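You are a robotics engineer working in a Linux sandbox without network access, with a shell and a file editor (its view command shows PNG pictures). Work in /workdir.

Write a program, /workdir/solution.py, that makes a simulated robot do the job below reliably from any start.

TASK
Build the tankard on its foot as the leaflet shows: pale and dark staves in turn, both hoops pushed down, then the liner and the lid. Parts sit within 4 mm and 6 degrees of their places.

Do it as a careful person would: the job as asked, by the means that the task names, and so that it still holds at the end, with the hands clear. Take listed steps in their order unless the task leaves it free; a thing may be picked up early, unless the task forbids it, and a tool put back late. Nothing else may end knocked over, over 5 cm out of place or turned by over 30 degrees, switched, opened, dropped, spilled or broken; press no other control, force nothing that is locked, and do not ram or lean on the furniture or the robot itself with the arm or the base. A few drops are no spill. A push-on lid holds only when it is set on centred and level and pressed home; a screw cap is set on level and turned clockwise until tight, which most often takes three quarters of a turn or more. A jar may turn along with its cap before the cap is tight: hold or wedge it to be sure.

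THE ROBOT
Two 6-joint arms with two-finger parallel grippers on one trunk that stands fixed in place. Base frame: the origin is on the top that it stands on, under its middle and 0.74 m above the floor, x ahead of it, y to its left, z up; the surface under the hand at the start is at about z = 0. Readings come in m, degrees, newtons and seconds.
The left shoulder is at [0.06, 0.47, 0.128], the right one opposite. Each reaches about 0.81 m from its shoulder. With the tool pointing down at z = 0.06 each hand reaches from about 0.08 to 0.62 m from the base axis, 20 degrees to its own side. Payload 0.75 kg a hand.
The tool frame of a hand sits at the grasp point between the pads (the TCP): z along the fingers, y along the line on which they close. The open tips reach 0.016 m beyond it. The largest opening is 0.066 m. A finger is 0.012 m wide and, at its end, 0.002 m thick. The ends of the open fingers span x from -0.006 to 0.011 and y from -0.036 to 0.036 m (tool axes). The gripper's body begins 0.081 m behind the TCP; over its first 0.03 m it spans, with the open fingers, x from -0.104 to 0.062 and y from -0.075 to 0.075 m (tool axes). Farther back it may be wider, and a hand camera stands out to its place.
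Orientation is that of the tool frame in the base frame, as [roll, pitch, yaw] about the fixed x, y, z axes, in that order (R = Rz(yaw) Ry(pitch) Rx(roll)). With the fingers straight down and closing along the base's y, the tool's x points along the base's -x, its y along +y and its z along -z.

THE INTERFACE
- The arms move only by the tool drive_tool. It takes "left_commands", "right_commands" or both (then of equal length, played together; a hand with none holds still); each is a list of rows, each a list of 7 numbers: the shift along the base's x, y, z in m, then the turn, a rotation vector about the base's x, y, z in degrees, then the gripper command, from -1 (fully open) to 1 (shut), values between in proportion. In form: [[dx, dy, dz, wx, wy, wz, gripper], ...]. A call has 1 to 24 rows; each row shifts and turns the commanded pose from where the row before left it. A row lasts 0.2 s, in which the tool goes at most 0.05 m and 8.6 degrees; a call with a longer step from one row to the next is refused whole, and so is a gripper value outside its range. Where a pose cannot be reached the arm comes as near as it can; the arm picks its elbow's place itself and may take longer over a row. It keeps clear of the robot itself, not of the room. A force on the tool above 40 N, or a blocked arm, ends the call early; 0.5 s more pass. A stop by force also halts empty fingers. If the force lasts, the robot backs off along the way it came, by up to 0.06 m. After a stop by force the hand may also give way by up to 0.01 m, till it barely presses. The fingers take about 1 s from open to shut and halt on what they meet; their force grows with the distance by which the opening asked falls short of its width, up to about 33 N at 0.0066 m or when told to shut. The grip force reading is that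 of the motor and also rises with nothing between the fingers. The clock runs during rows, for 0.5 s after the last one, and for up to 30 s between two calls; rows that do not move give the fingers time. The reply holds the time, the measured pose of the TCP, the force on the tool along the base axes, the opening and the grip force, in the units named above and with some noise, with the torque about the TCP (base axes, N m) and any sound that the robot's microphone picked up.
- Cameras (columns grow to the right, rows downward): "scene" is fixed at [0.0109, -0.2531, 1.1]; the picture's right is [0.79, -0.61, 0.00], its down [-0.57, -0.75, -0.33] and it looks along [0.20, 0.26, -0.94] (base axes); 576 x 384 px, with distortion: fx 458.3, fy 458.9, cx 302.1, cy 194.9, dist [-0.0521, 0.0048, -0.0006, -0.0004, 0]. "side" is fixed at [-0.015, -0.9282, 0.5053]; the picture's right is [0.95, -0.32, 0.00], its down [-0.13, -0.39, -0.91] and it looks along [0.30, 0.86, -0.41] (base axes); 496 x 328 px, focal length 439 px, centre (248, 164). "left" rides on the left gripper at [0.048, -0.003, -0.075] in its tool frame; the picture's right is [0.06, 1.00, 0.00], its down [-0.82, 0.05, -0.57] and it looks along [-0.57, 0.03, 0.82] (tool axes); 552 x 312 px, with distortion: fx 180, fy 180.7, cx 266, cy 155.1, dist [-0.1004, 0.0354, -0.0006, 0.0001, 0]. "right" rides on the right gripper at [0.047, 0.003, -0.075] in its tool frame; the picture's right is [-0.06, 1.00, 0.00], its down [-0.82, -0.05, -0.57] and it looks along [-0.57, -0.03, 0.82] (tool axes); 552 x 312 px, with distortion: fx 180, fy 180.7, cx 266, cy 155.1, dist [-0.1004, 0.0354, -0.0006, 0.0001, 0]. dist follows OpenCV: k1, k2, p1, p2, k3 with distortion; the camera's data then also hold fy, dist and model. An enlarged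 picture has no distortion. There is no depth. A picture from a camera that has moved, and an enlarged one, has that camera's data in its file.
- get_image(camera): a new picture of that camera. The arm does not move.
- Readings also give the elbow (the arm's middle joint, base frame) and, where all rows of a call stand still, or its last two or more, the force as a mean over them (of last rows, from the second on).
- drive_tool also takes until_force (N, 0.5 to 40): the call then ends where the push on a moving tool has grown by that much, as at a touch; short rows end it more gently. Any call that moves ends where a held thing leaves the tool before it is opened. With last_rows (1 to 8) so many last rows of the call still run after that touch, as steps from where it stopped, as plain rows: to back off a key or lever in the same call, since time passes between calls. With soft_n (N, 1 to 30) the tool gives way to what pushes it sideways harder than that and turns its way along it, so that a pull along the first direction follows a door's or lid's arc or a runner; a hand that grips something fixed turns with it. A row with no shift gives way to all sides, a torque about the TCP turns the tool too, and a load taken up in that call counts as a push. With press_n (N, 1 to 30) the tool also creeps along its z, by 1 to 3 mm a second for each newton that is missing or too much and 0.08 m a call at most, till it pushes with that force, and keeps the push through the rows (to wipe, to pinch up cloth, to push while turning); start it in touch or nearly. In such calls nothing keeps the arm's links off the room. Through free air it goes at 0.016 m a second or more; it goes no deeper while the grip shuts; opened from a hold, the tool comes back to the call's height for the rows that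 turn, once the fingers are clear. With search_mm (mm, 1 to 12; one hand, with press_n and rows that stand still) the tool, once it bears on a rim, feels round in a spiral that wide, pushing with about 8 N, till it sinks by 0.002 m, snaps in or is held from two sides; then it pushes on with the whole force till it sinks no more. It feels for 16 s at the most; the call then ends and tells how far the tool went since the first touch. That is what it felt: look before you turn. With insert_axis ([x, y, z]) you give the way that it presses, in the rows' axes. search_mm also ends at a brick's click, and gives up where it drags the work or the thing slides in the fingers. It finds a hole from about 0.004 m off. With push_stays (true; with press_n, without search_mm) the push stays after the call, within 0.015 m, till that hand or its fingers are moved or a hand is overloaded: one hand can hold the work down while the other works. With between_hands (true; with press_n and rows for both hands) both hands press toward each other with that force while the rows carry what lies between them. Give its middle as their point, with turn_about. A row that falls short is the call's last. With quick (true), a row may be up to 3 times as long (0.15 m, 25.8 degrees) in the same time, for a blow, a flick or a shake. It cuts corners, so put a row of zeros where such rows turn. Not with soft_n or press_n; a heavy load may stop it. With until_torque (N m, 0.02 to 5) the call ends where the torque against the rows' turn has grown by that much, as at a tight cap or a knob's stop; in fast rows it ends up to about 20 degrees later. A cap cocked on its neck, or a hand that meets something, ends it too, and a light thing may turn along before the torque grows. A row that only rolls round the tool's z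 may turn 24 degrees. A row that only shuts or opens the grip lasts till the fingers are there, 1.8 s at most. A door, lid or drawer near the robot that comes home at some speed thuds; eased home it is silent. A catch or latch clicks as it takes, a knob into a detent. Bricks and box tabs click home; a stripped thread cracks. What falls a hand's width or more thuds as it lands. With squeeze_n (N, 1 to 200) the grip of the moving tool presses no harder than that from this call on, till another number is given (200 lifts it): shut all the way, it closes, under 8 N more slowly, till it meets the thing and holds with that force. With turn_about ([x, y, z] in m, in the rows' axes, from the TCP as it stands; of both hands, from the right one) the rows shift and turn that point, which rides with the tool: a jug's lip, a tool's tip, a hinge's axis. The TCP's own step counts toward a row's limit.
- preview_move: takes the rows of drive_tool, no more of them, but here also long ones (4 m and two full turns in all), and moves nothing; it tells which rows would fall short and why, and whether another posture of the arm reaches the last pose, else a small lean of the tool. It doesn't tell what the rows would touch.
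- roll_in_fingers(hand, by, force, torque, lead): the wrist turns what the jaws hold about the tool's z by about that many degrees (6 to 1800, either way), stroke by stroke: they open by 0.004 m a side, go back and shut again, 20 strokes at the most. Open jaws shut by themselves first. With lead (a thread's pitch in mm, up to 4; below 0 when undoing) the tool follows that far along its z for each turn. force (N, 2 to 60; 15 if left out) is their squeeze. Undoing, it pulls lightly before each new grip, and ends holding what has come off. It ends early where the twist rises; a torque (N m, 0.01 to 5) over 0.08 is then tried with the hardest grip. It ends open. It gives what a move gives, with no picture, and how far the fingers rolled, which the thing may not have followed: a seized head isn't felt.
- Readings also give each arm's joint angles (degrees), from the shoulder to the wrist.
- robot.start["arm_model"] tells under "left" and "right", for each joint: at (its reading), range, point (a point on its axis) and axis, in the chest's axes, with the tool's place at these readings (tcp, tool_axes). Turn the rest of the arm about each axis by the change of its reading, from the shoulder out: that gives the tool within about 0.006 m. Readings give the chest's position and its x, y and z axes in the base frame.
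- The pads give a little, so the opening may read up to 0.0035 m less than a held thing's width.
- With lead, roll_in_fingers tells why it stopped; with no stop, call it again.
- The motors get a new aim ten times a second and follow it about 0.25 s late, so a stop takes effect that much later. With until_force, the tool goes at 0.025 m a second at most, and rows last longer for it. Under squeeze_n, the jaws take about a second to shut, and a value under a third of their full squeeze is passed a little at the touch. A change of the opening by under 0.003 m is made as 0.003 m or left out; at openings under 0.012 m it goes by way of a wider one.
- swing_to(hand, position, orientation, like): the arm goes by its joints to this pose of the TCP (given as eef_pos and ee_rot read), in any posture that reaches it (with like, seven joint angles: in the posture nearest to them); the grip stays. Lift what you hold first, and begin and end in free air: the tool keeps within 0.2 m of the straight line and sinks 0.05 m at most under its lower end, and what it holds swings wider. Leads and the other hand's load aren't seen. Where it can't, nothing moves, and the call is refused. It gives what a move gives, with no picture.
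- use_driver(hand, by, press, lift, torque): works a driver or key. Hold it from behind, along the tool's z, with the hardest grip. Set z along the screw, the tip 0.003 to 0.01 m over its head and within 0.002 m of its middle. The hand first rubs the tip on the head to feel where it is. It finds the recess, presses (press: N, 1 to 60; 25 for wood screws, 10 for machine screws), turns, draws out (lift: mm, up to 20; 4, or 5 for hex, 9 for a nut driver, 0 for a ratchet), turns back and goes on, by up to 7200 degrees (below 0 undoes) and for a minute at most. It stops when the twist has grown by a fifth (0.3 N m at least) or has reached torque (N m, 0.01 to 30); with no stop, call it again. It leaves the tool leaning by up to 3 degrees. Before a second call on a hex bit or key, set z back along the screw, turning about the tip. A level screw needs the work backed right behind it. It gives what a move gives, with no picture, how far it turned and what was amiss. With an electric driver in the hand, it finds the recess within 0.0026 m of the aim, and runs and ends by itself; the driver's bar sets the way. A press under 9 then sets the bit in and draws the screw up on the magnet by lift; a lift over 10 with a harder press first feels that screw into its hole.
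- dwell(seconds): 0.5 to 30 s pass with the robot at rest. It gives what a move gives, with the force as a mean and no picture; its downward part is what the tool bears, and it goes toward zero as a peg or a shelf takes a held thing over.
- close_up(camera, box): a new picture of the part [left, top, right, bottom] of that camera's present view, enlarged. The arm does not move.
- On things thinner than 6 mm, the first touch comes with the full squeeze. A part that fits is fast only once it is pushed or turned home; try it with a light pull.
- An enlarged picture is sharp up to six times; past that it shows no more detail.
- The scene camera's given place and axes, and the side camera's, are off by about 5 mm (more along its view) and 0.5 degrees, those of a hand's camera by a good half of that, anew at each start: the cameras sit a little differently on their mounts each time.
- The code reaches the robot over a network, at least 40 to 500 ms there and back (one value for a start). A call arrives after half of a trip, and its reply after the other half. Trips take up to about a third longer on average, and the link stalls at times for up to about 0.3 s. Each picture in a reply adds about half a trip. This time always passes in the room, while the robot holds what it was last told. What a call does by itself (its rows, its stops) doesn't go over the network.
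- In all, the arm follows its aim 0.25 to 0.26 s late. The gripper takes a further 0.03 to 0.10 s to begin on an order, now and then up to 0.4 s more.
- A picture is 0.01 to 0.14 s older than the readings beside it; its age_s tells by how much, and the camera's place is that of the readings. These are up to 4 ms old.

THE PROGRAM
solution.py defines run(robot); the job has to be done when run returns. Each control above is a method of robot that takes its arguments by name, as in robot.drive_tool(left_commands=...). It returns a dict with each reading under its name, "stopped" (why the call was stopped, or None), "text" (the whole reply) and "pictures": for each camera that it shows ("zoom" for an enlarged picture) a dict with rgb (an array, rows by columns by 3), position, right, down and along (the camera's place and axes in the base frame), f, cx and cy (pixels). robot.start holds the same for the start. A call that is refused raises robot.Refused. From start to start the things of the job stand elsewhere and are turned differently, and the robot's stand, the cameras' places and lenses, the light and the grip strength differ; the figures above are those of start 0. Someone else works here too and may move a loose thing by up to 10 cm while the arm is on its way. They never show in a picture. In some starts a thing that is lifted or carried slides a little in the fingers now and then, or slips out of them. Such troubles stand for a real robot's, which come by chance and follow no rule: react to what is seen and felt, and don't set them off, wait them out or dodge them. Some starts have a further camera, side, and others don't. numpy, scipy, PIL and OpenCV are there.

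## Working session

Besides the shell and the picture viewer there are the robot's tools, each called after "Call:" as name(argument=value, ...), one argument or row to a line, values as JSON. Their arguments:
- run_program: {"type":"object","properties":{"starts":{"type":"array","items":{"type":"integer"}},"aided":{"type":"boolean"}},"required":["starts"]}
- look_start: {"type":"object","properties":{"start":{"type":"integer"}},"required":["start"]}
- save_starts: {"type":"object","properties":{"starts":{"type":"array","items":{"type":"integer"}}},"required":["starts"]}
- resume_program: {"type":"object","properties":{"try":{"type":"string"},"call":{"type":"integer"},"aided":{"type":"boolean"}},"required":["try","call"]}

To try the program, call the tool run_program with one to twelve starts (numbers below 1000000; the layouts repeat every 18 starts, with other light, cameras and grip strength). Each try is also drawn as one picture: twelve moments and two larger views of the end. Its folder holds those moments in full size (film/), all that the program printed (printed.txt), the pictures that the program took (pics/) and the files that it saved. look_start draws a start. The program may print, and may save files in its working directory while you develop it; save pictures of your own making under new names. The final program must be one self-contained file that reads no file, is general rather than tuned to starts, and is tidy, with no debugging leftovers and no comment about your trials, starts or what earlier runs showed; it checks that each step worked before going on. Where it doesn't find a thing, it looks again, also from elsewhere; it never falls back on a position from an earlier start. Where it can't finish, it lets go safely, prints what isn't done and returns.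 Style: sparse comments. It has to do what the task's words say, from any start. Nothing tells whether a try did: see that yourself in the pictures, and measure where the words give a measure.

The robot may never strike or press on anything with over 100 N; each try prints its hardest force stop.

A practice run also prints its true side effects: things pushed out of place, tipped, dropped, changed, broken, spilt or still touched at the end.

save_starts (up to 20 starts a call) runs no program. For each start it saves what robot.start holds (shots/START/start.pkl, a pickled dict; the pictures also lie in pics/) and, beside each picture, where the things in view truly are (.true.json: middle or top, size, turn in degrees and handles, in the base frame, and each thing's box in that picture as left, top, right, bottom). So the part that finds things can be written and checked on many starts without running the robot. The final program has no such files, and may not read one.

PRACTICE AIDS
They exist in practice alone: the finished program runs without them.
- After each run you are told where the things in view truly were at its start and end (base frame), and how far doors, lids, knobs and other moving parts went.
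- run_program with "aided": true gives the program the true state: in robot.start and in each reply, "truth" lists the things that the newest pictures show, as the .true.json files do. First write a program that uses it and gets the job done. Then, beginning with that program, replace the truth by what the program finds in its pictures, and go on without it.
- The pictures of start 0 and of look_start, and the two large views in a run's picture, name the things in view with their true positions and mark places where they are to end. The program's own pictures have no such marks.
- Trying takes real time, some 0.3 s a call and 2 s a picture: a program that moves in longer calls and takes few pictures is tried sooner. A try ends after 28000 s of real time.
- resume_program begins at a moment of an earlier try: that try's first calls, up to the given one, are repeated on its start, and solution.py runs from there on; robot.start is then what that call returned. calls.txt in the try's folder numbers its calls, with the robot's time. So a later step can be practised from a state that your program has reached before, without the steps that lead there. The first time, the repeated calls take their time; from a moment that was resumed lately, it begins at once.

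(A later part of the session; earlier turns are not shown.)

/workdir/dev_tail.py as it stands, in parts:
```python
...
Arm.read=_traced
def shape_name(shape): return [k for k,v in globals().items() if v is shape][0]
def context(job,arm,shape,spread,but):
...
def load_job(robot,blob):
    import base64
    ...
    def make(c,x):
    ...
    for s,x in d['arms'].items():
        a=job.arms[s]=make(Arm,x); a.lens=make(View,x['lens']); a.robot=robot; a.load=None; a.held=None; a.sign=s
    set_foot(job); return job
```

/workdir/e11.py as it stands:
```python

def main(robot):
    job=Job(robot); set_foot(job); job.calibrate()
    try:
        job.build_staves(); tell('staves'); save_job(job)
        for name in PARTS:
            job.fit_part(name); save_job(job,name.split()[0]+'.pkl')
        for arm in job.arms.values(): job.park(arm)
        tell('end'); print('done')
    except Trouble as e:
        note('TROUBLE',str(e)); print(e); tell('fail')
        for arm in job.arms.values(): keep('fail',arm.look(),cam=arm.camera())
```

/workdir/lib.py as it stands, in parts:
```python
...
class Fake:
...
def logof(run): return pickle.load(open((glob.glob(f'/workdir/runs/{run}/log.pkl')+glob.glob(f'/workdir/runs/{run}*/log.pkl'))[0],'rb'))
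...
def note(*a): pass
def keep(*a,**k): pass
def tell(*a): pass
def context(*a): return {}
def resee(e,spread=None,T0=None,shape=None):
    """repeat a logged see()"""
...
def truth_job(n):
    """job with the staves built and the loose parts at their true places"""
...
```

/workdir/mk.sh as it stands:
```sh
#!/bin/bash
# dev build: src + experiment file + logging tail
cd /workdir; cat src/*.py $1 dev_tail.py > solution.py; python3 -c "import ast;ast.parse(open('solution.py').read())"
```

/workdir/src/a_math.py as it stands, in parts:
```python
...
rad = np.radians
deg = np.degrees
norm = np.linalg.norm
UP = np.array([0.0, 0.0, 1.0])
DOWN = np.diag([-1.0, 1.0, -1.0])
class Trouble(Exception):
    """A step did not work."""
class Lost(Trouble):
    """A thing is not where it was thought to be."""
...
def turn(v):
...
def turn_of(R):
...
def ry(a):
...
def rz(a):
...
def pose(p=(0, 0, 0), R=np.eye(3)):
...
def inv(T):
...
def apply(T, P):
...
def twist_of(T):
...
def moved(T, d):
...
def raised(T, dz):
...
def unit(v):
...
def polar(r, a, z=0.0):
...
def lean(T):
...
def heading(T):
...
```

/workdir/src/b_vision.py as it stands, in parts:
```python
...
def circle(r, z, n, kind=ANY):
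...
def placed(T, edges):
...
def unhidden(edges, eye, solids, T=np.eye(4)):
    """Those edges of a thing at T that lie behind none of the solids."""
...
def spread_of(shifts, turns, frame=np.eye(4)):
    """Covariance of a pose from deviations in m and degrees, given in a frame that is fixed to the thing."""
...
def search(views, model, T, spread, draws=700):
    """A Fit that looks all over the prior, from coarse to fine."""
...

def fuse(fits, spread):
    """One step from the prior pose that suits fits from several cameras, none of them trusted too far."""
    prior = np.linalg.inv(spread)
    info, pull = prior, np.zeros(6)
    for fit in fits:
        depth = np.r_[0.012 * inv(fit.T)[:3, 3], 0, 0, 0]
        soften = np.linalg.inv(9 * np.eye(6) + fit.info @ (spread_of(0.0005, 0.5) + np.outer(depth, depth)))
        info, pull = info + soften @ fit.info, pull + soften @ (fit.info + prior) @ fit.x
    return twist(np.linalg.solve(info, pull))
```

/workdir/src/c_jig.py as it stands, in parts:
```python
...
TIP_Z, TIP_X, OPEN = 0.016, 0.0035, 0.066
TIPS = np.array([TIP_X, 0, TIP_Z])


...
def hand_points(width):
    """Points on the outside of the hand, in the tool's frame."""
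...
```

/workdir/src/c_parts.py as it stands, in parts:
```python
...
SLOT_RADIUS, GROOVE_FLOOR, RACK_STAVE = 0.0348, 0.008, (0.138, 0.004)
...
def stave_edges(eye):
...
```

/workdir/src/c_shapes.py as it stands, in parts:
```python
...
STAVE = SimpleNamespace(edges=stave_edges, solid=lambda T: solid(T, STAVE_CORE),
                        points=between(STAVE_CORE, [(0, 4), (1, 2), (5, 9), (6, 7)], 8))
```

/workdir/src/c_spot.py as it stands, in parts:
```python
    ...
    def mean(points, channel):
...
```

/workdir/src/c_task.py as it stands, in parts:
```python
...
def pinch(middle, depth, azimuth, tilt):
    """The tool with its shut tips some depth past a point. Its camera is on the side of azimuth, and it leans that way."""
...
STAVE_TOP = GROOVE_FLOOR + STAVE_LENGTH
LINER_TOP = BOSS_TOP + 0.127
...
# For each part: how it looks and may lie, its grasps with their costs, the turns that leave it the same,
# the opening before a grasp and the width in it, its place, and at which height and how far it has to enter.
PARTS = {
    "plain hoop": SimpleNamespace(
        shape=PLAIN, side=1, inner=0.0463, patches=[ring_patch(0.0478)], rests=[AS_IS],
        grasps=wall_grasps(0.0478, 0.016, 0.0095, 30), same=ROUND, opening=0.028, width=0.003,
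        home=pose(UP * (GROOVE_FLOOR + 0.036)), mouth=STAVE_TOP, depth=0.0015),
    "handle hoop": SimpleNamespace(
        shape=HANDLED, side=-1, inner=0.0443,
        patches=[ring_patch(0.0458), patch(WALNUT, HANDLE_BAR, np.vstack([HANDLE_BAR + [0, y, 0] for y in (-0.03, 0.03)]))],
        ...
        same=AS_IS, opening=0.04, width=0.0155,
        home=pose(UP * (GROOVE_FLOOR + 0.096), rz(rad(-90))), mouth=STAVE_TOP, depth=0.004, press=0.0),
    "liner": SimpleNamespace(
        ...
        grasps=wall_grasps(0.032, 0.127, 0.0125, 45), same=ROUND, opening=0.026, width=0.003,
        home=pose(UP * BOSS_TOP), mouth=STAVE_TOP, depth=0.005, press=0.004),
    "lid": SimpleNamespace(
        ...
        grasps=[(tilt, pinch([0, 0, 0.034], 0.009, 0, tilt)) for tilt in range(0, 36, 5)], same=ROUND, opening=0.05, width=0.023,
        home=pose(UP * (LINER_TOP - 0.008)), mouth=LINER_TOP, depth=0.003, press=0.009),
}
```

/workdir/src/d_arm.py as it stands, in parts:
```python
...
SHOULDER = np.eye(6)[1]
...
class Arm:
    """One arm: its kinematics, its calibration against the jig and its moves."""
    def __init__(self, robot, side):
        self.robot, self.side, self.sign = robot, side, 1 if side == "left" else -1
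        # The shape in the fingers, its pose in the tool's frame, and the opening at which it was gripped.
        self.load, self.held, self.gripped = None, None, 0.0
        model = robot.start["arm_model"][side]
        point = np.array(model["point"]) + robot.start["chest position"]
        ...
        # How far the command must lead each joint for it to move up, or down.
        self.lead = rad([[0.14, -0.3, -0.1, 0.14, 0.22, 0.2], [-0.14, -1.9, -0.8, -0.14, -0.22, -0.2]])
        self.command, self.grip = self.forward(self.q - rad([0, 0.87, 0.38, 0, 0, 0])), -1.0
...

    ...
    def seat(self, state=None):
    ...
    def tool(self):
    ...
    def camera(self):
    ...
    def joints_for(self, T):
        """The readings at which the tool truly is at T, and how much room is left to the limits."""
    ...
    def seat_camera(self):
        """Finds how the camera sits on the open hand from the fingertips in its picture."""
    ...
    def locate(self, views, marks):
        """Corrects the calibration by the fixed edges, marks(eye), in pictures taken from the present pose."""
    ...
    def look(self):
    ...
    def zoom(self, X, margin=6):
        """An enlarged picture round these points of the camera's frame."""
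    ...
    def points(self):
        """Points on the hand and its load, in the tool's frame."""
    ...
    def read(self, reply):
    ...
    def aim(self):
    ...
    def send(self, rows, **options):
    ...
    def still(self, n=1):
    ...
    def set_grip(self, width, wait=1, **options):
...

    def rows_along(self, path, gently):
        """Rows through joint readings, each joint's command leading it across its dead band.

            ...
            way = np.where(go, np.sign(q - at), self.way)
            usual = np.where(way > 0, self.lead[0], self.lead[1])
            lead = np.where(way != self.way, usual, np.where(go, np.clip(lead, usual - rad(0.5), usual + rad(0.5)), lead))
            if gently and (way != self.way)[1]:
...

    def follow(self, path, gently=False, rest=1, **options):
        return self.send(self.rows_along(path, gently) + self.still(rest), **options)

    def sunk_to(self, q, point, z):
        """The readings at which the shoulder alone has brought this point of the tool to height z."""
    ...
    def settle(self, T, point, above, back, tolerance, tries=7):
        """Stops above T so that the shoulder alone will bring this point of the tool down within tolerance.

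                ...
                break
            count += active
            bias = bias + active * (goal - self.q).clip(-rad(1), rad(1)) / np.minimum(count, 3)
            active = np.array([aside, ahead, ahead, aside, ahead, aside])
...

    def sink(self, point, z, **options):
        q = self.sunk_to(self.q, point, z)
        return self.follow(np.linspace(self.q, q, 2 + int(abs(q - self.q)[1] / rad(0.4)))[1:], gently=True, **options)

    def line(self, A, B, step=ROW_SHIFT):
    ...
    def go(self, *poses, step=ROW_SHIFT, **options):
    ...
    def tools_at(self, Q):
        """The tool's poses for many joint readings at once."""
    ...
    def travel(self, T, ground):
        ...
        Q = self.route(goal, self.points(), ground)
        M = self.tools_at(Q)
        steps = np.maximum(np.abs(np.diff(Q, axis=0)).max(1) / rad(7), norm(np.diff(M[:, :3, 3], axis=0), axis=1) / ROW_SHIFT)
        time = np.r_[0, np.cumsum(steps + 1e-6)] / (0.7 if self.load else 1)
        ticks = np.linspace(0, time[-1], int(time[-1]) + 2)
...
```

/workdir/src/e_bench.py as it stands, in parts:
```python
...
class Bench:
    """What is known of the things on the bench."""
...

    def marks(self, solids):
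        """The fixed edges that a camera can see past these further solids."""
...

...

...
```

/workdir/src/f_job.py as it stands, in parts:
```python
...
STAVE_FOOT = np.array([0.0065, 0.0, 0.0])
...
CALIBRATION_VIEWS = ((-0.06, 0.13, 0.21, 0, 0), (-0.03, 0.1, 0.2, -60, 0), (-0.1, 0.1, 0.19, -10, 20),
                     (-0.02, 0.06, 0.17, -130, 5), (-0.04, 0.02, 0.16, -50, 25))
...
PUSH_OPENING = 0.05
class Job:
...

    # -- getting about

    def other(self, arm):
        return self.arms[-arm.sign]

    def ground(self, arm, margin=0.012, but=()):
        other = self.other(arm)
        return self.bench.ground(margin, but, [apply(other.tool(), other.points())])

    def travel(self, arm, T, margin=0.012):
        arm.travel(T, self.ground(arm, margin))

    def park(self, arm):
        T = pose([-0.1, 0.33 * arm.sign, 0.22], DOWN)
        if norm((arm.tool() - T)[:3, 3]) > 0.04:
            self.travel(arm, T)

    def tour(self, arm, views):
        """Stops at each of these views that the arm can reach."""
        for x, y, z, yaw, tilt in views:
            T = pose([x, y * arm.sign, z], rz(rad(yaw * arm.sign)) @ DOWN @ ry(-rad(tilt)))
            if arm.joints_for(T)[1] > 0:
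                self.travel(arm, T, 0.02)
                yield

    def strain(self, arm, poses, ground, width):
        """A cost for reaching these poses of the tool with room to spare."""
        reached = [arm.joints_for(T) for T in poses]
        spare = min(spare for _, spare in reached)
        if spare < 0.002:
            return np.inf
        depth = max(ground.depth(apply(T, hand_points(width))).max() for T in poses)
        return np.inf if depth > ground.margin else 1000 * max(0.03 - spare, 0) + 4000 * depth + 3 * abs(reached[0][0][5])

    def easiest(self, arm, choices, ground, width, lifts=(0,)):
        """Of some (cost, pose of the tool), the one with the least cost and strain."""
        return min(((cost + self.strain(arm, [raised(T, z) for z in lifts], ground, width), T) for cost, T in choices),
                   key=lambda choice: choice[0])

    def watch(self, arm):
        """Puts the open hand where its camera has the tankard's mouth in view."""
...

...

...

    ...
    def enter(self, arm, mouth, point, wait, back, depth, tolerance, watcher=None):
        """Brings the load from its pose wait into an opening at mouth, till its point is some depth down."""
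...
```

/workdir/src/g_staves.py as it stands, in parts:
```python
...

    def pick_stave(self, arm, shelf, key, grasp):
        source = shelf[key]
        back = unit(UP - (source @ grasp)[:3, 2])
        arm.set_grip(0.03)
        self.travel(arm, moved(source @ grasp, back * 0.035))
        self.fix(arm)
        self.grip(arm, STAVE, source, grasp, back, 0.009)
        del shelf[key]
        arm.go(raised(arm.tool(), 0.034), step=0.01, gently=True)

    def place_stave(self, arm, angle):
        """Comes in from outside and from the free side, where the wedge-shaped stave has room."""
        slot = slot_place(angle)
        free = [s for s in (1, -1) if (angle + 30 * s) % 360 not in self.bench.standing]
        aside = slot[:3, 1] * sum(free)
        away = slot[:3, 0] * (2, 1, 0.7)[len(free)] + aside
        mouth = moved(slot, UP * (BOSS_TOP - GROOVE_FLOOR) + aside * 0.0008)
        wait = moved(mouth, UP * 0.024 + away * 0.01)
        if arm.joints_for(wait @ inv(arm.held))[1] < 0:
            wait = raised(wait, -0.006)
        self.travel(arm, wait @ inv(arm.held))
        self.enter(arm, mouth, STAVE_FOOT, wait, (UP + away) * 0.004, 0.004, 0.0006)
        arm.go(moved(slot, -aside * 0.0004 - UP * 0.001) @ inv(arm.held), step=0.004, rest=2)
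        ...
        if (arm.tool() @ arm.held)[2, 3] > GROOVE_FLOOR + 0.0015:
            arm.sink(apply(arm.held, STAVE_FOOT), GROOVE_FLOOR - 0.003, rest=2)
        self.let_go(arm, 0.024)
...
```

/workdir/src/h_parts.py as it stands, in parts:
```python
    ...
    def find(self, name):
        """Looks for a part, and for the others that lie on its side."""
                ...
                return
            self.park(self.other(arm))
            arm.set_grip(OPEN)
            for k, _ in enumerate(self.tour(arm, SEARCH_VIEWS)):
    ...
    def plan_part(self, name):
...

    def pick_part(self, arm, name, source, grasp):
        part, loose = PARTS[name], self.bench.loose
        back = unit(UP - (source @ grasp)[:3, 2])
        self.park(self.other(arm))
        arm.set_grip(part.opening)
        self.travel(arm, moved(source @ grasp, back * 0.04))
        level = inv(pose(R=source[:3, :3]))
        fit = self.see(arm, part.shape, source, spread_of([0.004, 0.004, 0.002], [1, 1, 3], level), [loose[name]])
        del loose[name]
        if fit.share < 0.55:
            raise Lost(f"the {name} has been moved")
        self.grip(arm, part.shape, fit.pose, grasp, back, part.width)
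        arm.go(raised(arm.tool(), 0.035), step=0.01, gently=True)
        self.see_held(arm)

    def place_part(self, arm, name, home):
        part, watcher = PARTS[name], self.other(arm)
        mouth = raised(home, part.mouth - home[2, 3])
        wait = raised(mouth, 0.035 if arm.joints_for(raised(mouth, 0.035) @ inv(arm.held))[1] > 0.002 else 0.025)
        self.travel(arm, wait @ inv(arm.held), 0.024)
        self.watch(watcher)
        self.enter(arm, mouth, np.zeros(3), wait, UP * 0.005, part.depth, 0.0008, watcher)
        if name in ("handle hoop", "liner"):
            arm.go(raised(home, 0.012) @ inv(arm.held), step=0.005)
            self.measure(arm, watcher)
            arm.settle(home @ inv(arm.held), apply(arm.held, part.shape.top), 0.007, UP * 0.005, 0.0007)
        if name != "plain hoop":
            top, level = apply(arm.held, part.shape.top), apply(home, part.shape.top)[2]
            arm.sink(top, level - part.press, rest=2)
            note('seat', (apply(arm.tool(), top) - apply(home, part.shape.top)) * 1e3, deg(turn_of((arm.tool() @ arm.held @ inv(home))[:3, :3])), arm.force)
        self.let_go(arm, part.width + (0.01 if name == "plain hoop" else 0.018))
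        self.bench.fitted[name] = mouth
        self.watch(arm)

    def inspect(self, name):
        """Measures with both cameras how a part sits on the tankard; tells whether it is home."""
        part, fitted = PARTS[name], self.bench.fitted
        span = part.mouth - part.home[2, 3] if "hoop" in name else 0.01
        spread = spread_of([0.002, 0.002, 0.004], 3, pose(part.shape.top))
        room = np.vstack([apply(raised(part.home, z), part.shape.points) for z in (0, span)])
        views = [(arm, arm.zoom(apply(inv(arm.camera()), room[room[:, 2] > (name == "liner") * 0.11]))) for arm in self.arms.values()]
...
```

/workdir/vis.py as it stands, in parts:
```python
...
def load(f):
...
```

```bash
cd /workdir && export OMP_NUM_THREADS=1 && cp -r src src_023 && python3 - <<'E'
def sub(path, *pairs):
    s=open(path).read()
    for a,b in pairs:
        assert s.count(a)==1,(path,a,s.count(a))
        s=s.replace(a,b)
    open(path,'w').write(s)
sub('src/d_arm.py',
("""        # The shape in the fingers, its pose in the tool's frame, and the opening at which it was gripped.
        self.load, self.held, self.gripped = None, None, 0.0
""","""        # The shape in the fingers, its pose in the tool's frame as this hand's camera and as both cameras
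        # see it, where it was taken from and the opening at which it was gripped.
        self.load, self.sits, self.held, self.source, self.gripped = None, None, None, None, 0.0
"""),
("rad([[0.14, -0.3, -0.1, 0.14, 0.22, 0.2], [-0.14, -1.9, -0.8, -0.14, -0.22, -0.2]])","rad([[0.16, -0.2, -0.03, 0.17, 0.22, 0.18], [-0.16, -2.2, -0.94, -0.15, -0.28, -0.18]])"),
("""    def rows_along(self, path, gently):""","""    def usual_lead(self, q, way):
        sag = SHOULDER * rad(0.2 if way[1] > 0 else 1.3) * (np.sin(q[1] + self.crook) - 0.52)
        return np.where(way > 0, self.lead[0], self.lead[1]) - sag

    def rows_along(self, path, gently):"""),
("usual = np.where(way > 0, self.lead[0], self.lead[1])\n            lead","usual = self.usual_lead(q, way)\n            lead"),
("""    def follow(self, path, gently=False, rest=1, **options):
        return self.send(self.rows_along(path, gently) + self.still(rest), **options)
""","""    def follow(self, path, gently=False, rest=1, free=True):
        \"\"\"Moves through joint readings. A move in free air also teaches how far the joints trail.\"\"\"
        driven = np.ptp([self.q, *path], axis=0) > rad(0.2)
        if not self.send(self.rows_along(path, gently) + self.still(rest)):
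            return False
        surprise = (self.aim() - self.q - self.usual_lead(self.q, self.way)).clip(-rad(0.7), rad(0.7))
        self.lead[(self.way <= 0) * 1, range(6)] += 0.08 * surprise * driven * free
        return True
"""),
("""            count += active
""","""            ahead |= (apply(self.tool(), point) - target)[2] < above - 0.005
            count += active
"""),
("""    def sink(self, point, z, **options):
        q = self.sunk_to(self.q, point, z)
        return self.follow(np.linspace(self.q, q, 2 + int(abs(q - self.q)[1] / rad(0.4)))[1:], gently=True, **options)
""","""    def sink(self, point, z):
        q = self.sunk_to(self.q, point, z)
        return self.follow(np.linspace(self.q, q, 2 + int(abs(q - self.q)[1] / rad(0.4)))[1:], gently=True, rest=2, free=False)
"""),
("""        M = self.tools_at(Q)
        steps""","""        M = self.tools_at(Q)
        if np.abs(Q - np.linspace(Q[0], Q[-1], len(Q))).max() > rad(20): note('DETOUR', self.side, deg(np.abs(Q - np.linspace(Q[0], Q[-1], len(Q))).max(0)), M[[0, -1], :3, 3].ravel() * 1e3)
        steps"""),
)
sub('src/b_vision.py',
('''def fuse(fits, spread):
    """One step from the prior pose that suits fits from several cameras, none of them trusted too far."""
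    prior = np.linalg.inv(spread)
    info, pull = prior, np.zeros(6)
    for fit in fits:
        depth = np.r_[0.012 * inv(fit.T)[:3, 3], 0, 0, 0]
        soften = np.linalg.inv(9 * np.eye(6) + fit.info @ (spread_of(0.0005, 0.5) + np.outer(depth, depth)))
''','''def fuse(fits, spread):
    """One step from the prior pose that suits fits from several cameras, none of them trusted too far."""
    prior = np.linalg.inv(spread)
    info, pull = prior, np.zeros(6)
    for fit in fits:
        depth = np.r_[0.012 * inv(fit.T)[:3, 3], 0, 0, 0]
        soften = np.linalg.inv(9 * np.eye(6) + fit.info @ (fit.doubt + np.outer(depth, depth)))
'''))
sub('src/c_jig.py',("TIPS = np.array([TIP_X, 0, TIP_Z])\n","TIPS, NIB = np.array([TIP_X, 0, TIP_Z]), np.array([-0.0014, 0, TIP_Z])\n"))
sub('src/c_task.py',
("side=1, inner=0.0463, ","side=1, "),("side=-1, inner=0.0443,","side=-1,"),
("mouth=STAVE_TOP, depth=0.0015)","mouth=STAVE_TOP, depth=0.0015, rim=(0.0468, 0.016))"),
("depth=0.004, press=0.0)","depth=0.004, press=0.0, rim=(0.0455, 0.016))"),
("depth=0.005, press=0.004)","depth=0.005, press=0.004, rim=(0.029, 0.127))"),
("depth=0.003, press=0.009)","depth=0.003, press=0.009, rim=(0.028, 0.014))"),
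("its place, and at which height and how far it has to enter.","its place, at which height and how far it has to enter,\n# how far it is pressed past its place, and the radius and height at which it can be pushed."))
sub('src/e_bench.py',
('''    def marks(self, solids):''','''    def ring(self, low):
        """The standing staves from some height up, as one shape."""
        def edges(eye):
            rows = np.vstack([placed(T, stave_edges(apply(inv(T), eye))) for T in self.standing.values()])
            rows = rows[rows[:, 2] > low]
            return rows[::len(rows) // 700 + 1]
        return SimpleNamespace(edges=edges, points=moved_points)

    def marks(self, solids):'''.replace("moved_points","np.vstack([circle(0.046, z, 12)[:, :3] for z in (low, STAVE_TOP)])")))
s=open('dev_tail.py').read()
s=s.replace("return [k for k,v in globals().items() if v is shape][0]","return ([k for k,v in globals().items() if v is shape]+['ring'])[0]").replace("a.held=None;","a.held=a.sits=None;")
open('dev_tail.py','w').write(s)
E
cat > t22.py <<'E'
from lib import *
def ring_see(e,low,spread):
    B=Bench(np.eye(4)); B.standing={i:T for i,(n,T) in enumerate(e['things']) if n=='STAVE' and norm(T[:2,3])<0.05}
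    if not B.standing: return None
    e=dict(e); e['hands']=[(T,w,n or (e['shape'] if k==(e['side']<0) and w<0.02 else n),h) for k,(T,w,n,h) in enumerate(e['hands'])]
    return resee(e,spread,inv(e['cam']),B.ring(low))
if __name__=='__main__':
  for r in ('023_start20','023_start19'):
    out=[];t=time.time()
    for e in logof(r):
        if e['tag']=='see' and e['shape']=='STAVE' and (150<e['n']<200 or 280<e['n']<345):
            f=ring_see(e,0.03,spread_of(0.0007,[0.3,0.3,1.5]))
            out.append(f"{e['n']}:{f.count},{f.share:.2f},{deg(f.x[5]):.1f}")
    print(r,*out,time.time()-t)
E
python3 t22.py; python3 -c "
from lib import *
a=Arm(Fake(0),'right'); print(deg(a.limits).T); print(truth_job(13).bench.loose)"
```

```text
023_start20 153:158,0.68,2.3 159:82,0.60,1.1 165:92,0.68,2.3 176:77,0.54,1.1 181:72,0.73,-0.0 186:98,0.63,-0.4 196:107,0.56,1.1 290:188,0.70,0.5 300:119,0.65,1.4 305:131,0.61,0.4 316:24,0.12,2.4 329:85,0.49,-0.6 336:64,0.65,-0.5 337:75,0.70,-0.2 342:59,0.48,-1.3 7.646966457366943
023_start19 156:208,0.82,0.9 164:114,0.68,0.0 169:141,0.63,1.2 181:192,0.66,1.0 188:136,0.76,-0.7 193:146,0.78,-0.9 290:80,0.59,2.1 296:60,0.62,1.9 301:59,0.56,2.1 310:59,0.61,2.1 319:50,0.75,2.3 324:54,0.65,1.8 336:154,0.64,1.4 344:86,0.51,1.1 6.241575717926025
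[[-175. -104.    2. -175. -105. -175.]
 [ 175.   70.  178.  175.  126.  175.]]
{'plain hoop': array([[-0.81,  0.59,  0.  , -0.11],
       [-0.59, -0.81,  0.  ,  0.29],
       [ 0.  ,  0.  ,  1.  ,  0.  ],
       [ 0.  ,  0.  ,  0.  ,  1.  ]]), 'handle hoop': array([[-0.98, -0.17, -0.  ,  0.12],
       [-0.17,  0.98,  0.  , -0.36],
       [ 0.  ,  0.  , -1.  ,  0.02],
       [ 0.  ,  0.  ,  0.  ,  1.  ]]), 'liner': array([[ 0.52,  0.86,  0.  ,  0.06],
       [-0.86,  0.52,  0.  ,  0.3 ],
       [ 0.  ,  0.  ,  1.  ,  0.  ],
       [ 0.  ,  0.  ,  0.  ,  1.  ]]), 'lid': array([[-0.96, -0.28,  0.  ,  0.12],
       [ 0.28, -0.96,  0.  , -0.27],
       [ 0.  ,  0.  ,  1.  ,  0.  ],
       [ 0.  ,  0.  ,  0.  ,  1.  ]])}
```

```bash
cd /workdir && export OMP_NUM_THREADS=1 && python3 - <<'E'
s=open('src/f_job.py').read()
head=s[:s.index("    # -- getting about")]
body='''    # -- getting about

    def other(self, arm):
        return self.arms[-arm.sign]

    def ground(self, arm, margin=0.012):
        other = self.other(arm)
        return self.bench.ground(margin, more=[apply(other.tool(), other.points())])

    def park(self, arm):
        T = pose([-0.1, 0.33 * arm.sign, 0.22], DOWN)
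        if norm((arm.tool() - T)[:3, 3]) > 0.04:
            arm.travel(T, self.ground(arm))

    def travel(self, arm, T, margin=0.012):
        self.park(self.other(arm))
        arm.travel(T, self.ground(arm, margin))

    def tour(self, arm, views):
        """Stops at each of these views that the arm can reach."""
        for x, y, z, yaw, tilt in views:
            T = pose([x, y * arm.sign, z], rz(rad(yaw * arm.sign)) @ DOWN @ ry(-rad(tilt)))
            if arm.joints_for(T)[1] > 0:
                self.travel(arm, T, 0.02)
                yield

    def strain(self, arm, poses, ground, width):
        """A cost for reaching these poses of the tool with room to spare."""
        reached = [arm.joints_for(T) for T in poses]
        spare = min(spare for _, spare in reached)
        if spare < 0.002:
            return np.inf
        depth = max(ground.depth(apply(T, hand_points(width))).max() for T in poses)
        return np.inf if depth > ground.margin else 1000 * max(0.03 - spare, 0) + 4000 * depth + 3 * abs(reached[0][0][5])

    def easiest(self, arm, choices, ground, width, lifts=(0,)):
        """Of some (cost, pose of the tool), the one with the least cost and strain."""
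        return min(((cost + self.strain(arm, [raised(T, z) for z in lifts], ground, width), T) for cost, T in choices),
                   key=lambda choice: choice[0])

    def watch(self, arm):
        """Puts the open hand where its camera has the tankard's mouth in view."""
        views = [(abs(azimuth - 140) + 300 * r + abs(tilt - 35), pinch(polar(r, rad(azimuth * arm.sign), z), 0, azimuth * arm.sign, tilt))
                 for azimuth in (95, 110, 125, 140) for r, z in ((0.12, 0.17), (0.15, 0.18), (0.18, 0.2)) for tilt in (35, 45)]
        cost, T = self.easiest(arm, views, self.ground(arm, 0.02), OPEN)
        if cost == np.inf:
            raise Trouble(f"the {arm.side} hand has no room to look from")
        arm.travel(T, self.ground(arm))
        arm.set_grip(OPEN)
        self.fix(arm)

    def stand_back(self, arm):
        """Takes this hand away from the tankard, then lets both watch it."""
        self.park(self.other(arm))
        self.watch(arm)
        self.watch(self.other(arm))

    # -- measuring

    def hands(self, but=None):
        return [solid for arm in self.arms.values() for solid in arm.solids(but)]

    def fix(self, arm, views=()):
        view = arm.look()
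        before = arm.tool()  # dev
        fit = arm.locate([view, *views], self.bench.marks(self.hands()))
        note('fix', arm.side, fit and (fit.count, round(fit.share, 2)), twist_of(inv(before) @ arm.tool()) * [1e3, 1e3, 1e3, 57, 57, 57])
        if not self.bench.racked: keep('fix', view, T=inv(arm.camera()), E=self.bench.marks(self.hands())(arm.camera()[:3, 3]), cam=arm.camera())  # dev
        return fit

    def calibrate(self):
        for side, arm in self.arms.items():
            arm.seat_camera()
            arm.go(raised(arm.tool(), 0.015), pose([-0.1, 0.33 * side, 0.24], DOWN))
        for arm in self.arms.values():
            for _ in self.tour(arm, CALIBRATION_VIEWS):
                self.fix(arm)

    def see(self, arm, shape, T, spread, but=(), view=None):
        """Fits a thing that is thought to be at T; the fit, in the camera's frame, also has the picture and the pose found."""
        seen = inv(arm.camera()) @ T
        view = view or arm.zoom(apply(seen, shape.points), 6 + 400 * np.sqrt(spread[2, 2]))
        solids = self.hands(shape) + self.bench.solids(but)

        def model(eye):
            return unhidden(shape.edges(eye), eye, solids, T)
        fit = search([view], model, seen, spread)
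        fit.view, fit.pose, fit.doubt = view, arm.camera() @ fit.T, spread_of(0.0005, 0.5)
        note('see', arm.side, fit.count, round(fit.share, 2), fit.x * [1e3, 1e3, 1e3, 57, 57, 57])
        keep('see', view, T=fit.T, T0=seen, E=model(inv(fit.T)[:3, 3]), cam=arm.camera(), **context(self, arm, shape, spread, but))
        return fit

    def see_held(self, arm):
        """Measures how the load sits in the fingers; gives the picture."""
        T, tips = arm.tool() @ arm.sits, inv(arm.sits) @ pose(TIPS - [0, 0, 0.003])
        spread = spread_of([0.002, 0.0012, 0.002], [1, 3, 1.5], tips)
        fit = self.see(arm, arm.load, T, spread)
        if fit.share < 0.62:
            wide = self.see(arm, arm.load, T, spread_of([0.005, 0.002, 0.006], [4, 10, 4], tips))
            fit = wide if wide.share > fit.share + 0.05 else fit
        if fit.share < 0.4:
            raise Trouble("it is not seen in the fingers")
        arm.held = arm.sits = arm.seat() @ fit.T
        return fit.view

    def measure(self, arm, watcher):
        """Measures where the hand is and how its load sits.

        If the other hand watches, it sees the load from the side and tells how far the tankard's mouth has swayed.
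        """
        view = self.see_held(arm)
        fixed = self.fix(arm, [view])
        if not watcher:
            return np.zeros(3)
        T, tips, mouth = arm.tool() @ arm.held, inv(arm.held) @ pose(TIPS), self.bench.ring(STAVE_TOP - 0.02)
        spread = spread_of(0.004, 2, tips)
        aside = watcher.zoom(apply(inv(watcher.camera()), np.vstack([apply(T, arm.load.points), mouth.points])), 8)
        fits = [self.see(arm, arm.load, T, spread, view=view), self.see(watcher, arm.load, T, spread, view=aside)]
        fits[0].doubt += spread_of(0.0007 if fixed else 0.004, 0.2 if fixed else 1, tips)
        step = fuse([fit for fit in fits if fit.share > 0.55], spread)
        arm.held = arm.held @ step
        fit = self.see(watcher, mouth, np.eye(4), spread_of([0.003, 0.003, 0.0005], [0.3, 0.3, 2], pose(UP * STAVE_TOP)), view=aside)
        sway = apply(fit.pose, UP * STAVE_TOP) * [1, 1, 0] * (fit.share > 0.5)
        note('fused', twist_of(step) * [1e3, 1e3, 1e3, 57, 57, 57], 'sway', sway[:2] * 1e3, round(fit.share, 2), deg(fit.x[5]))
        return unit(sway) * max(norm(sway) - 0.001, 0)

    def ring_stands(self, arm):
        return self.see(arm, self.bench.ring(0.03), np.eye(4), spread_of(0.0007, [0.3, 0.3, 1.5])).share > 0.35

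    # -- handling

    def grip(self, arm, shape, source, grasp, back, width):
        """Closes in on a thing from back, takes it and lifts it."""
        T = source @ grasp
        arm.go(moved(T, back * 0.009), step=0.015)
        arm.settle(T, TIPS, 0, back * 0.007, 0.001)
        if abs(apply(arm.tool(), TIPS)[2] - apply(T, TIPS)[2]) > 0.002:
            arm.sink(TIPS, apply(T, TIPS)[2])
        opening = arm.width
        arm.set_grip(0, wait=4)
        note('width', arm.width * 1e3, (apply(arm.tool(), TIPS) - apply(T, TIPS)) * 1e3)
        if not 0.4 * width < arm.width < width + 0.004:
            self.let_go(arm, opening)
            raise Lost("the fingers missed it")
        arm.load, arm.source, arm.gripped = shape, source, arm.width
        arm.held = arm.sits = inv(arm.tool()) @ source
        arm.go(raised(arm.tool(), 0.034), step=0.01, gently=True)

    def enter(self, arm, mouth, point, wait, back, depth, tolerance, watcher=None):
        """Brings the load from its pose wait into an opening at mouth, till its point is some depth down."""
        level, above = apply(mouth, point)[2], 0.01 if watcher else 0.008

        def inside(sway):
            T = arm.tool() @ arm.held
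            miss = apply(T, point) - apply(mouth, point) - sway
            note('entry', miss * 1e3, deg(turn_of(T[:3, :3] @ mouth[:3, :3].T)))
            return -miss[2] - (0.04 * lean(T) if watcher else 0) > depth and norm(miss[:2]) < 0.005

        for _ in range(5):
            sway = self.measure(arm, watcher)
            lead, T = apply(arm.held, point), moved(mouth, sway) @ inv(arm.held)
            arm.go(moved(T, back + UP * (above + 0.002)), step=0.01, gently=True)
            if arm.settle(T, lead, above, back, tolerance) < 0.0025:
                for push in (0.004, 0.006):
                    arm.sink(lead, level - depth - push)
                    if inside(sway):
                        if inside(self.measure(arm, watcher)):
                            return
                        break
            lift = level + 0.014 - apply(arm.tool() @ arm.held, point)[2]
            arm.go(raised(arm.tool(), max(lift, 0.008)), wait @ inv(arm.held), step=0.01, gently=True)
        raise Trouble("it does not go in")

    def let_go(self, arm, opening):
        arm.load = None
        arm.set_grip(opening, wait=3)
        T = arm.tool()
        arm.go(moved(T, unit(UP - T[:3, 2]) * 0.035), step=0.012, gently=True)

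    def put_back(self, arm):
        """Sets the load down where it was taken from."""
        T, foot = arm.source @ inv(arm.held), apply(arm.held, STAVE_FOOT)
        self.travel(arm, raised(T, 0.034))
        self.fix(arm)
        arm.settle(raised(T, 0.016), foot, 0.008, UP * 0.004, 0.0007)
        arm.go(T, step=0.004, rest=2)
        self.let_go(arm, arm.gripped + 0.016)
'''
open('src/f_job.py','w').write(head+body)

s=open('src/g_staves.py').read()
a=s.index("    def pick_stave"); b=s.index("    def place_stave")
s=s[:a]+'''    def pick_stave(self, arm, shelf, key, grasp):
        """Takes a stave from a rack or from the foot, which must not come along."""
        source = shelf[key]
        back = unit(UP - (source @ grasp)[:3, 2])
        for _ in range(4):
            arm.set_grip(0.03)
            self.travel(arm, moved(source @ grasp, back * 0.035))
            self.fix(arm)
            try:
                self.grip(arm, STAVE, source, grasp, back, 0.009)
            except Lost:
                continue
            del shelf[key]
            if shelf is self.bench.racked or self.ring_stands(arm):
                return
            note('JAM')
            arm.go(source @ inv(arm.held), step=0.005, gently=True, rest=2)
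            self.let_go(arm, 0.024)
            shelf[key] = source
        raise Trouble("a stave cannot be lifted")

'''+s[b:]
s=s.replace("arm.sink(apply(arm.held, STAVE_FOOT), GROOVE_FLOOR - 0.003, rest=2)","arm.sink(apply(arm.held, STAVE_FOOT), GROOVE_FLOOR - 0.003)").replace("                self.park(self.other(arm))\n","")
open('src/g_staves.py','w').write(s)

s=open('src/h_parts.py').read()
s=s.replace("            self.park(self.other(arm))\n            arm.set_grip(OPEN)","            arm.set_grip(OPEN)")
s=s[:s.index("    def pick_part")]+'''    def pick_part(self, arm, name, source, grasp):
        part, loose = PARTS[name], self.bench.loose
        back = unit(UP - (source @ grasp)[:3, 2])
        arm.set_grip(part.opening)
        self.travel(arm, moved(source @ grasp, back * 0.04))
        level = inv(pose(R=source[:3, :3]))
        fit = self.see(arm, part.shape, source, spread_of([0.004, 0.004, 0.002], [1, 1, 3], level), [loose[name]])
        del loose[name]
        if fit.share < 0.55:
            raise Lost(f"the {name} has been moved")
        self.grip(arm, part.shape, fit.pose, grasp, back, part.width)
        self.see_held(arm)

    def place_part(self, arm, name, home):
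        """The plain hoop slides down by itself; the other parts are taken to their places in the hand."""
        part, watcher = PARTS[name], self.other(arm)
        mouth = raised(home, part.mouth - home[2, 3])
        wait = raised(mouth, 0.035 if arm.joints_for(raised(mouth, 0.035) @ inv(arm.held))[1] > 0.002 else 0.025)
        self.travel(arm, wait @ inv(arm.held), 0.024)
        self.watch(watcher)
        try:
            self.enter(arm, mouth, np.zeros(3), wait, UP * 0.005, part.depth, 0.0008, watcher)
            if name in ("handle hoop", "liner"):
                arm.go(raised(home, 0.012) @ inv(arm.held), step=0.005)
                self.measure(arm, watcher)
                arm.settle(home @ inv(arm.held), apply(arm.held, part.shape.top), 0.007, UP * 0.005, 0.0007)
            if name != "plain hoop":
                top = apply(arm.held, part.shape.top)
                arm.sink(top, apply(home, part.shape.top)[2] - part.press)
                note('seat', (apply(arm.tool(), top) - apply(home, part.shape.top)) * 1e3, deg(turn_of((arm.tool() @ arm.held @ inv(home))[:3, :3])), arm.force)
        except Lost as lost:
            print(f"{name}: {lost}")
        self.bench.fitted[name] = mouth
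        self.let_go(arm, part.width + (0.01 if name == "plain hoop" else 0.018))
        self.stand_back(arm)

    def inspect(self, name):
        """Measures with both cameras how a part sits on the tankard; tells how far off it is, where 1 is the most allowed."""
        part, fitted = PARTS[name], self.bench.fitted
        span = 0.01 if name == "lid" else part.mouth - part.home[2, 3]
        spread = spread_of([0.0015, 0.0015, 0.004], 3, pose(part.shape.top))
        room = np.vstack([apply(raised(part.home, z), part.shape.points) for z in (0, min(span, 0.03 if name == "liner" else 1))])
        views = [(arm, arm.zoom(apply(inv(arm.camera()), room[room[:, 2] > (name == "liner") * 0.11]))) for arm in self.arms.values()]
        found = []
        for T in [raised(part.home, z) for z in np.arange(0, span + 0.01, 0.012)]:
            fits = [self.see(arm, part.shape, T, spread, [fitted[name]], view) for arm, view in views]
            found.append((np.mean([fit.share for fit in fits]), T @ fuse([fit for fit in fits if fit.share > 0.5], spread)))
            if found[-1][0] > 0.68:
                break
        share, fitted[name] = max(found, key=lambda pair: pair[0])
        if share < 0.5:
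            del fitted[name]
            raise Lost(f"the {name} is not on the tankard")
        miss = apply(fitted[name], part.shape.top) - apply(part.home, part.shape.top)
        note('INSPECT', name, share, miss * 1e3, deg(turn_of(fitted[name][:3, :3] @ part.home[:3, :3].T)))
        tell(name)
        return max(miss[2] / 0.0045, norm(miss[:2]) / 0.005, lean(fitted[name]) / rad(5.5))

    def push_poses(self, name, arm):
        """Ways to push a part down at its rim, as (cost, fingertip, the tool at the touch, the tool clear of it).

        The handle hoop is high up, where a slanting push would lean the staves. It gets one open finger,
        right under the wrist, while the other hangs in the tankard.
        """
        (r, z), T = PARTS[name].rim, self.bench.fitted[name]
        for azimuth in np.arange(45, 181, 15) * arm.sign:
            out, touch = polar(1, rad(azimuth)), apply(T, polar(r, rad(azimuth) - heading(T), z))
            cost = -8000 * (touch - apply(T, UP * z))[2]
            if name != "handle hoop":
                for tilt in (25, 35) if abs(azimuth + 90) > 40 or "handle hoop" not in self.bench.fitted else ():
                    R = pinch(touch, 0, azimuth, tilt)[:3, :3]
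                    yield cost + tilt, NIB, pose(touch - R @ NIB, R), pose(touch - R @ NIB + (out + UP) * 0.02, R)
            elif abs(azimuth + 90) > 20:
                over = touch + out * 0.005 + UP * ((LINER_TOP if "liner" in self.bench.fitted else STAVE_TOP) + 0.014 - touch[2])
                for side, tilt in itertools.product((1, -1), (0, 10)):
                    tip = TIPS + [0, side * (PUSH_OPENING / 2 + 0.001), 0]
                    R = turn(np.cross(UP, out) * rad(7)) @ pinch(touch, 0, azimuth + 90 * side, tilt)[:3, :3]
                    yield 2 * cost + 3 * tilt, tip, pose(touch - R @ tip, R), pose(over - R @ tip, R)

    def push(self, name):
        """Pushes a part down where it is highest."""
        part, bench = PARTS[name], self.bench
        ground = bench.ground(0.008, [*bench.standing.values(), *bench.fitted.values()])
        opening = PUSH_OPENING * (name == "handle hoop")
        cost, arm, tip, T, clear = min(((cost + self.strain(arm, way[1:], ground, opening), arm, *way)
                                        for arm in self.arms.values() for cost, *way in self.push_poses(name, arm)), key=lambda plan: plan[0])
        if cost == np.inf:
            raise Trouble(f"the {name} is out of reach")
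        touch = apply(T, tip)
        out = unit(touch * [1, 1, 0])
        arm.set_grip(opening)
        self.travel(arm, clear)
        self.fix(arm)
        arm.go(moved(T, out * 0.005 + UP * 0.013), step=0.008, gently=True)
        if arm.settle(T, tip, 0.008, (out + UP) * 0.004, 0.0008) < 0.002:
            arm.sink(tip, max(part.home[2, 3] + part.rim[1], touch[2] - 0.01) - (0.008 if opening else 0.004))
        note('PUSH', name, arm.side, cost, deg(np.arctan2(out[1], out[0])), (apply(arm.tool(), tip) - touch) @ np.c_[out, np.cross(UP, out), UP] * 1e3, arm.force)
        arm.go(moved(arm.tool(), out * 0.004 + UP * 0.01), clear, step=0.008, gently=True)
        self.stand_back(arm)

    def drive_home(self, name, least):
        """Pushes a part at least so often, and on till it sits well."""
        for pushes in range(6):
            if self.inspect(name) < (0.8 if pushes < least + 1 else 1) and pushes >= least:
                return
            if pushes < 5:
                self.push(name)
        raise Trouble(f"the {name} does not go down")

    def fit_part(self, name):
        for attempts_left in range(5, -1, -1):
            try:
                self.find(name)
                arm, source, grasp, home = self.plan_part(name)
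                self.pick_part(arm, name, source, grasp)
                self.place_part(arm, name, home)
                self.drive_home(name, "hoop" in name)
                if name == "liner":
                    self.drive_home("handle hoop", 0)
                return
            except Trouble as trouble:
                note('RETRY', name, str(trouble))
                if name in self.bench.fitted or not attempts_left:
                    raise
                for arm in self.arms.values():
                    if arm.load:
                        self.put_back(arm)
'''
open('src/h_parts.py','w').write(s)
E
cat > t19.py <<'E'
from lib import *
class Stop(Exception): pass
for n in (0,1,2,6,13,16):
    job=truth_job(n)
    for name in PARTS:
        job.bench.loose.pop(name); job.bench.fitted[name]=pose(R=np.eye(3))@PARTS[name].home@pose(R=ry(rad(4*(name=='handle hoop'))))
        def stop(*a,**k):
            f=sys._getframe(1).f_locals; print(n,nm,f['arm'].side,round(f['cost']),round(deg(np.arctan2(f['out'][1],f['out'][0]))),round(deg(np.arccos(-f['T'][2,2]))),end=' | '); raise Stop
        for a in job.arms.values(): a.set_grip=stop
        for nm in [name]+['handle hoop']*(name=='liner'):
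            try: job.push(nm)
            except Stop: pass
            except Trouble as t: print(t,end=' | ')
    print()
E
python3 t19.py
```

```text
0 plain hoop right 25 -120 25 | 0 handle hoop left -44 105 7 | 0 liner left 25 120 25 | 0 handle hoop left -36 105 7 | 0 lid left 25 120 25 | 
1 plain hoop right 25 -120 25 | 1 handle hoop left -48 90 7 | 1 liner left 25 120 25 | 1 handle hoop left -47 90 7 | 1 lid left 25 120 25 | 
2 plain hoop left 25 120 25 | 2 handle hoop left -20 105 7 | 2 liner left 25 120 25 | 2 handle hoop right 2 -179 7 | 2 lid left 25 120 25 | 
6 plain hoop left 25 120 25 | 6 handle hoop left -48 90 7 | 6 liner left 25 120 25 | 6 handle hoop left -48 90 7 | 6 lid left 25 120 25 | 
13 plain hoop left 26 120 25 | 13 handle hoop left -48 90 7 | 13 liner left 25 120 25 | 13 handle hoop left -48 90 7 | 13 lid left 25 120 25 | 
16 plain hoop right 25 -120 25 | 16 handle hoop left -47 90 7 | 16 liner left 26 105 25 | 16 handle hoop left -47 90 7 | 16 lid left 26 105 25 | 
```

```bash
cd /workdir && ./mk.sh e11.py; cat > st.sh <<'E'
#!/bin/bash
# one line per start of a run: st.sh 024
for d in /workdir/runs/$1_start*; do echo "${d##*start}: $(grep -c 'settle' $d/log.txt)s $(grep -c 'PUSH' $d/log.txt)p $(grep -c 'DETOUR' $d/log.txt)d $(grep -h 'JAM\|RETRY\|TROUBLE\|STOP\|Error' $d/log.txt | cut -c1-70 | tr '\n' ';') $(grep 'TRUTH \(end\|fail\)' $d/log.txt | sed 's/.*TRUTH//; s/staves.*zmax//; s/  */ /g; s/\.00//g' | cut -c1-170)"; done
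E
chmod +x st.sh
```

```text
(no output)
```

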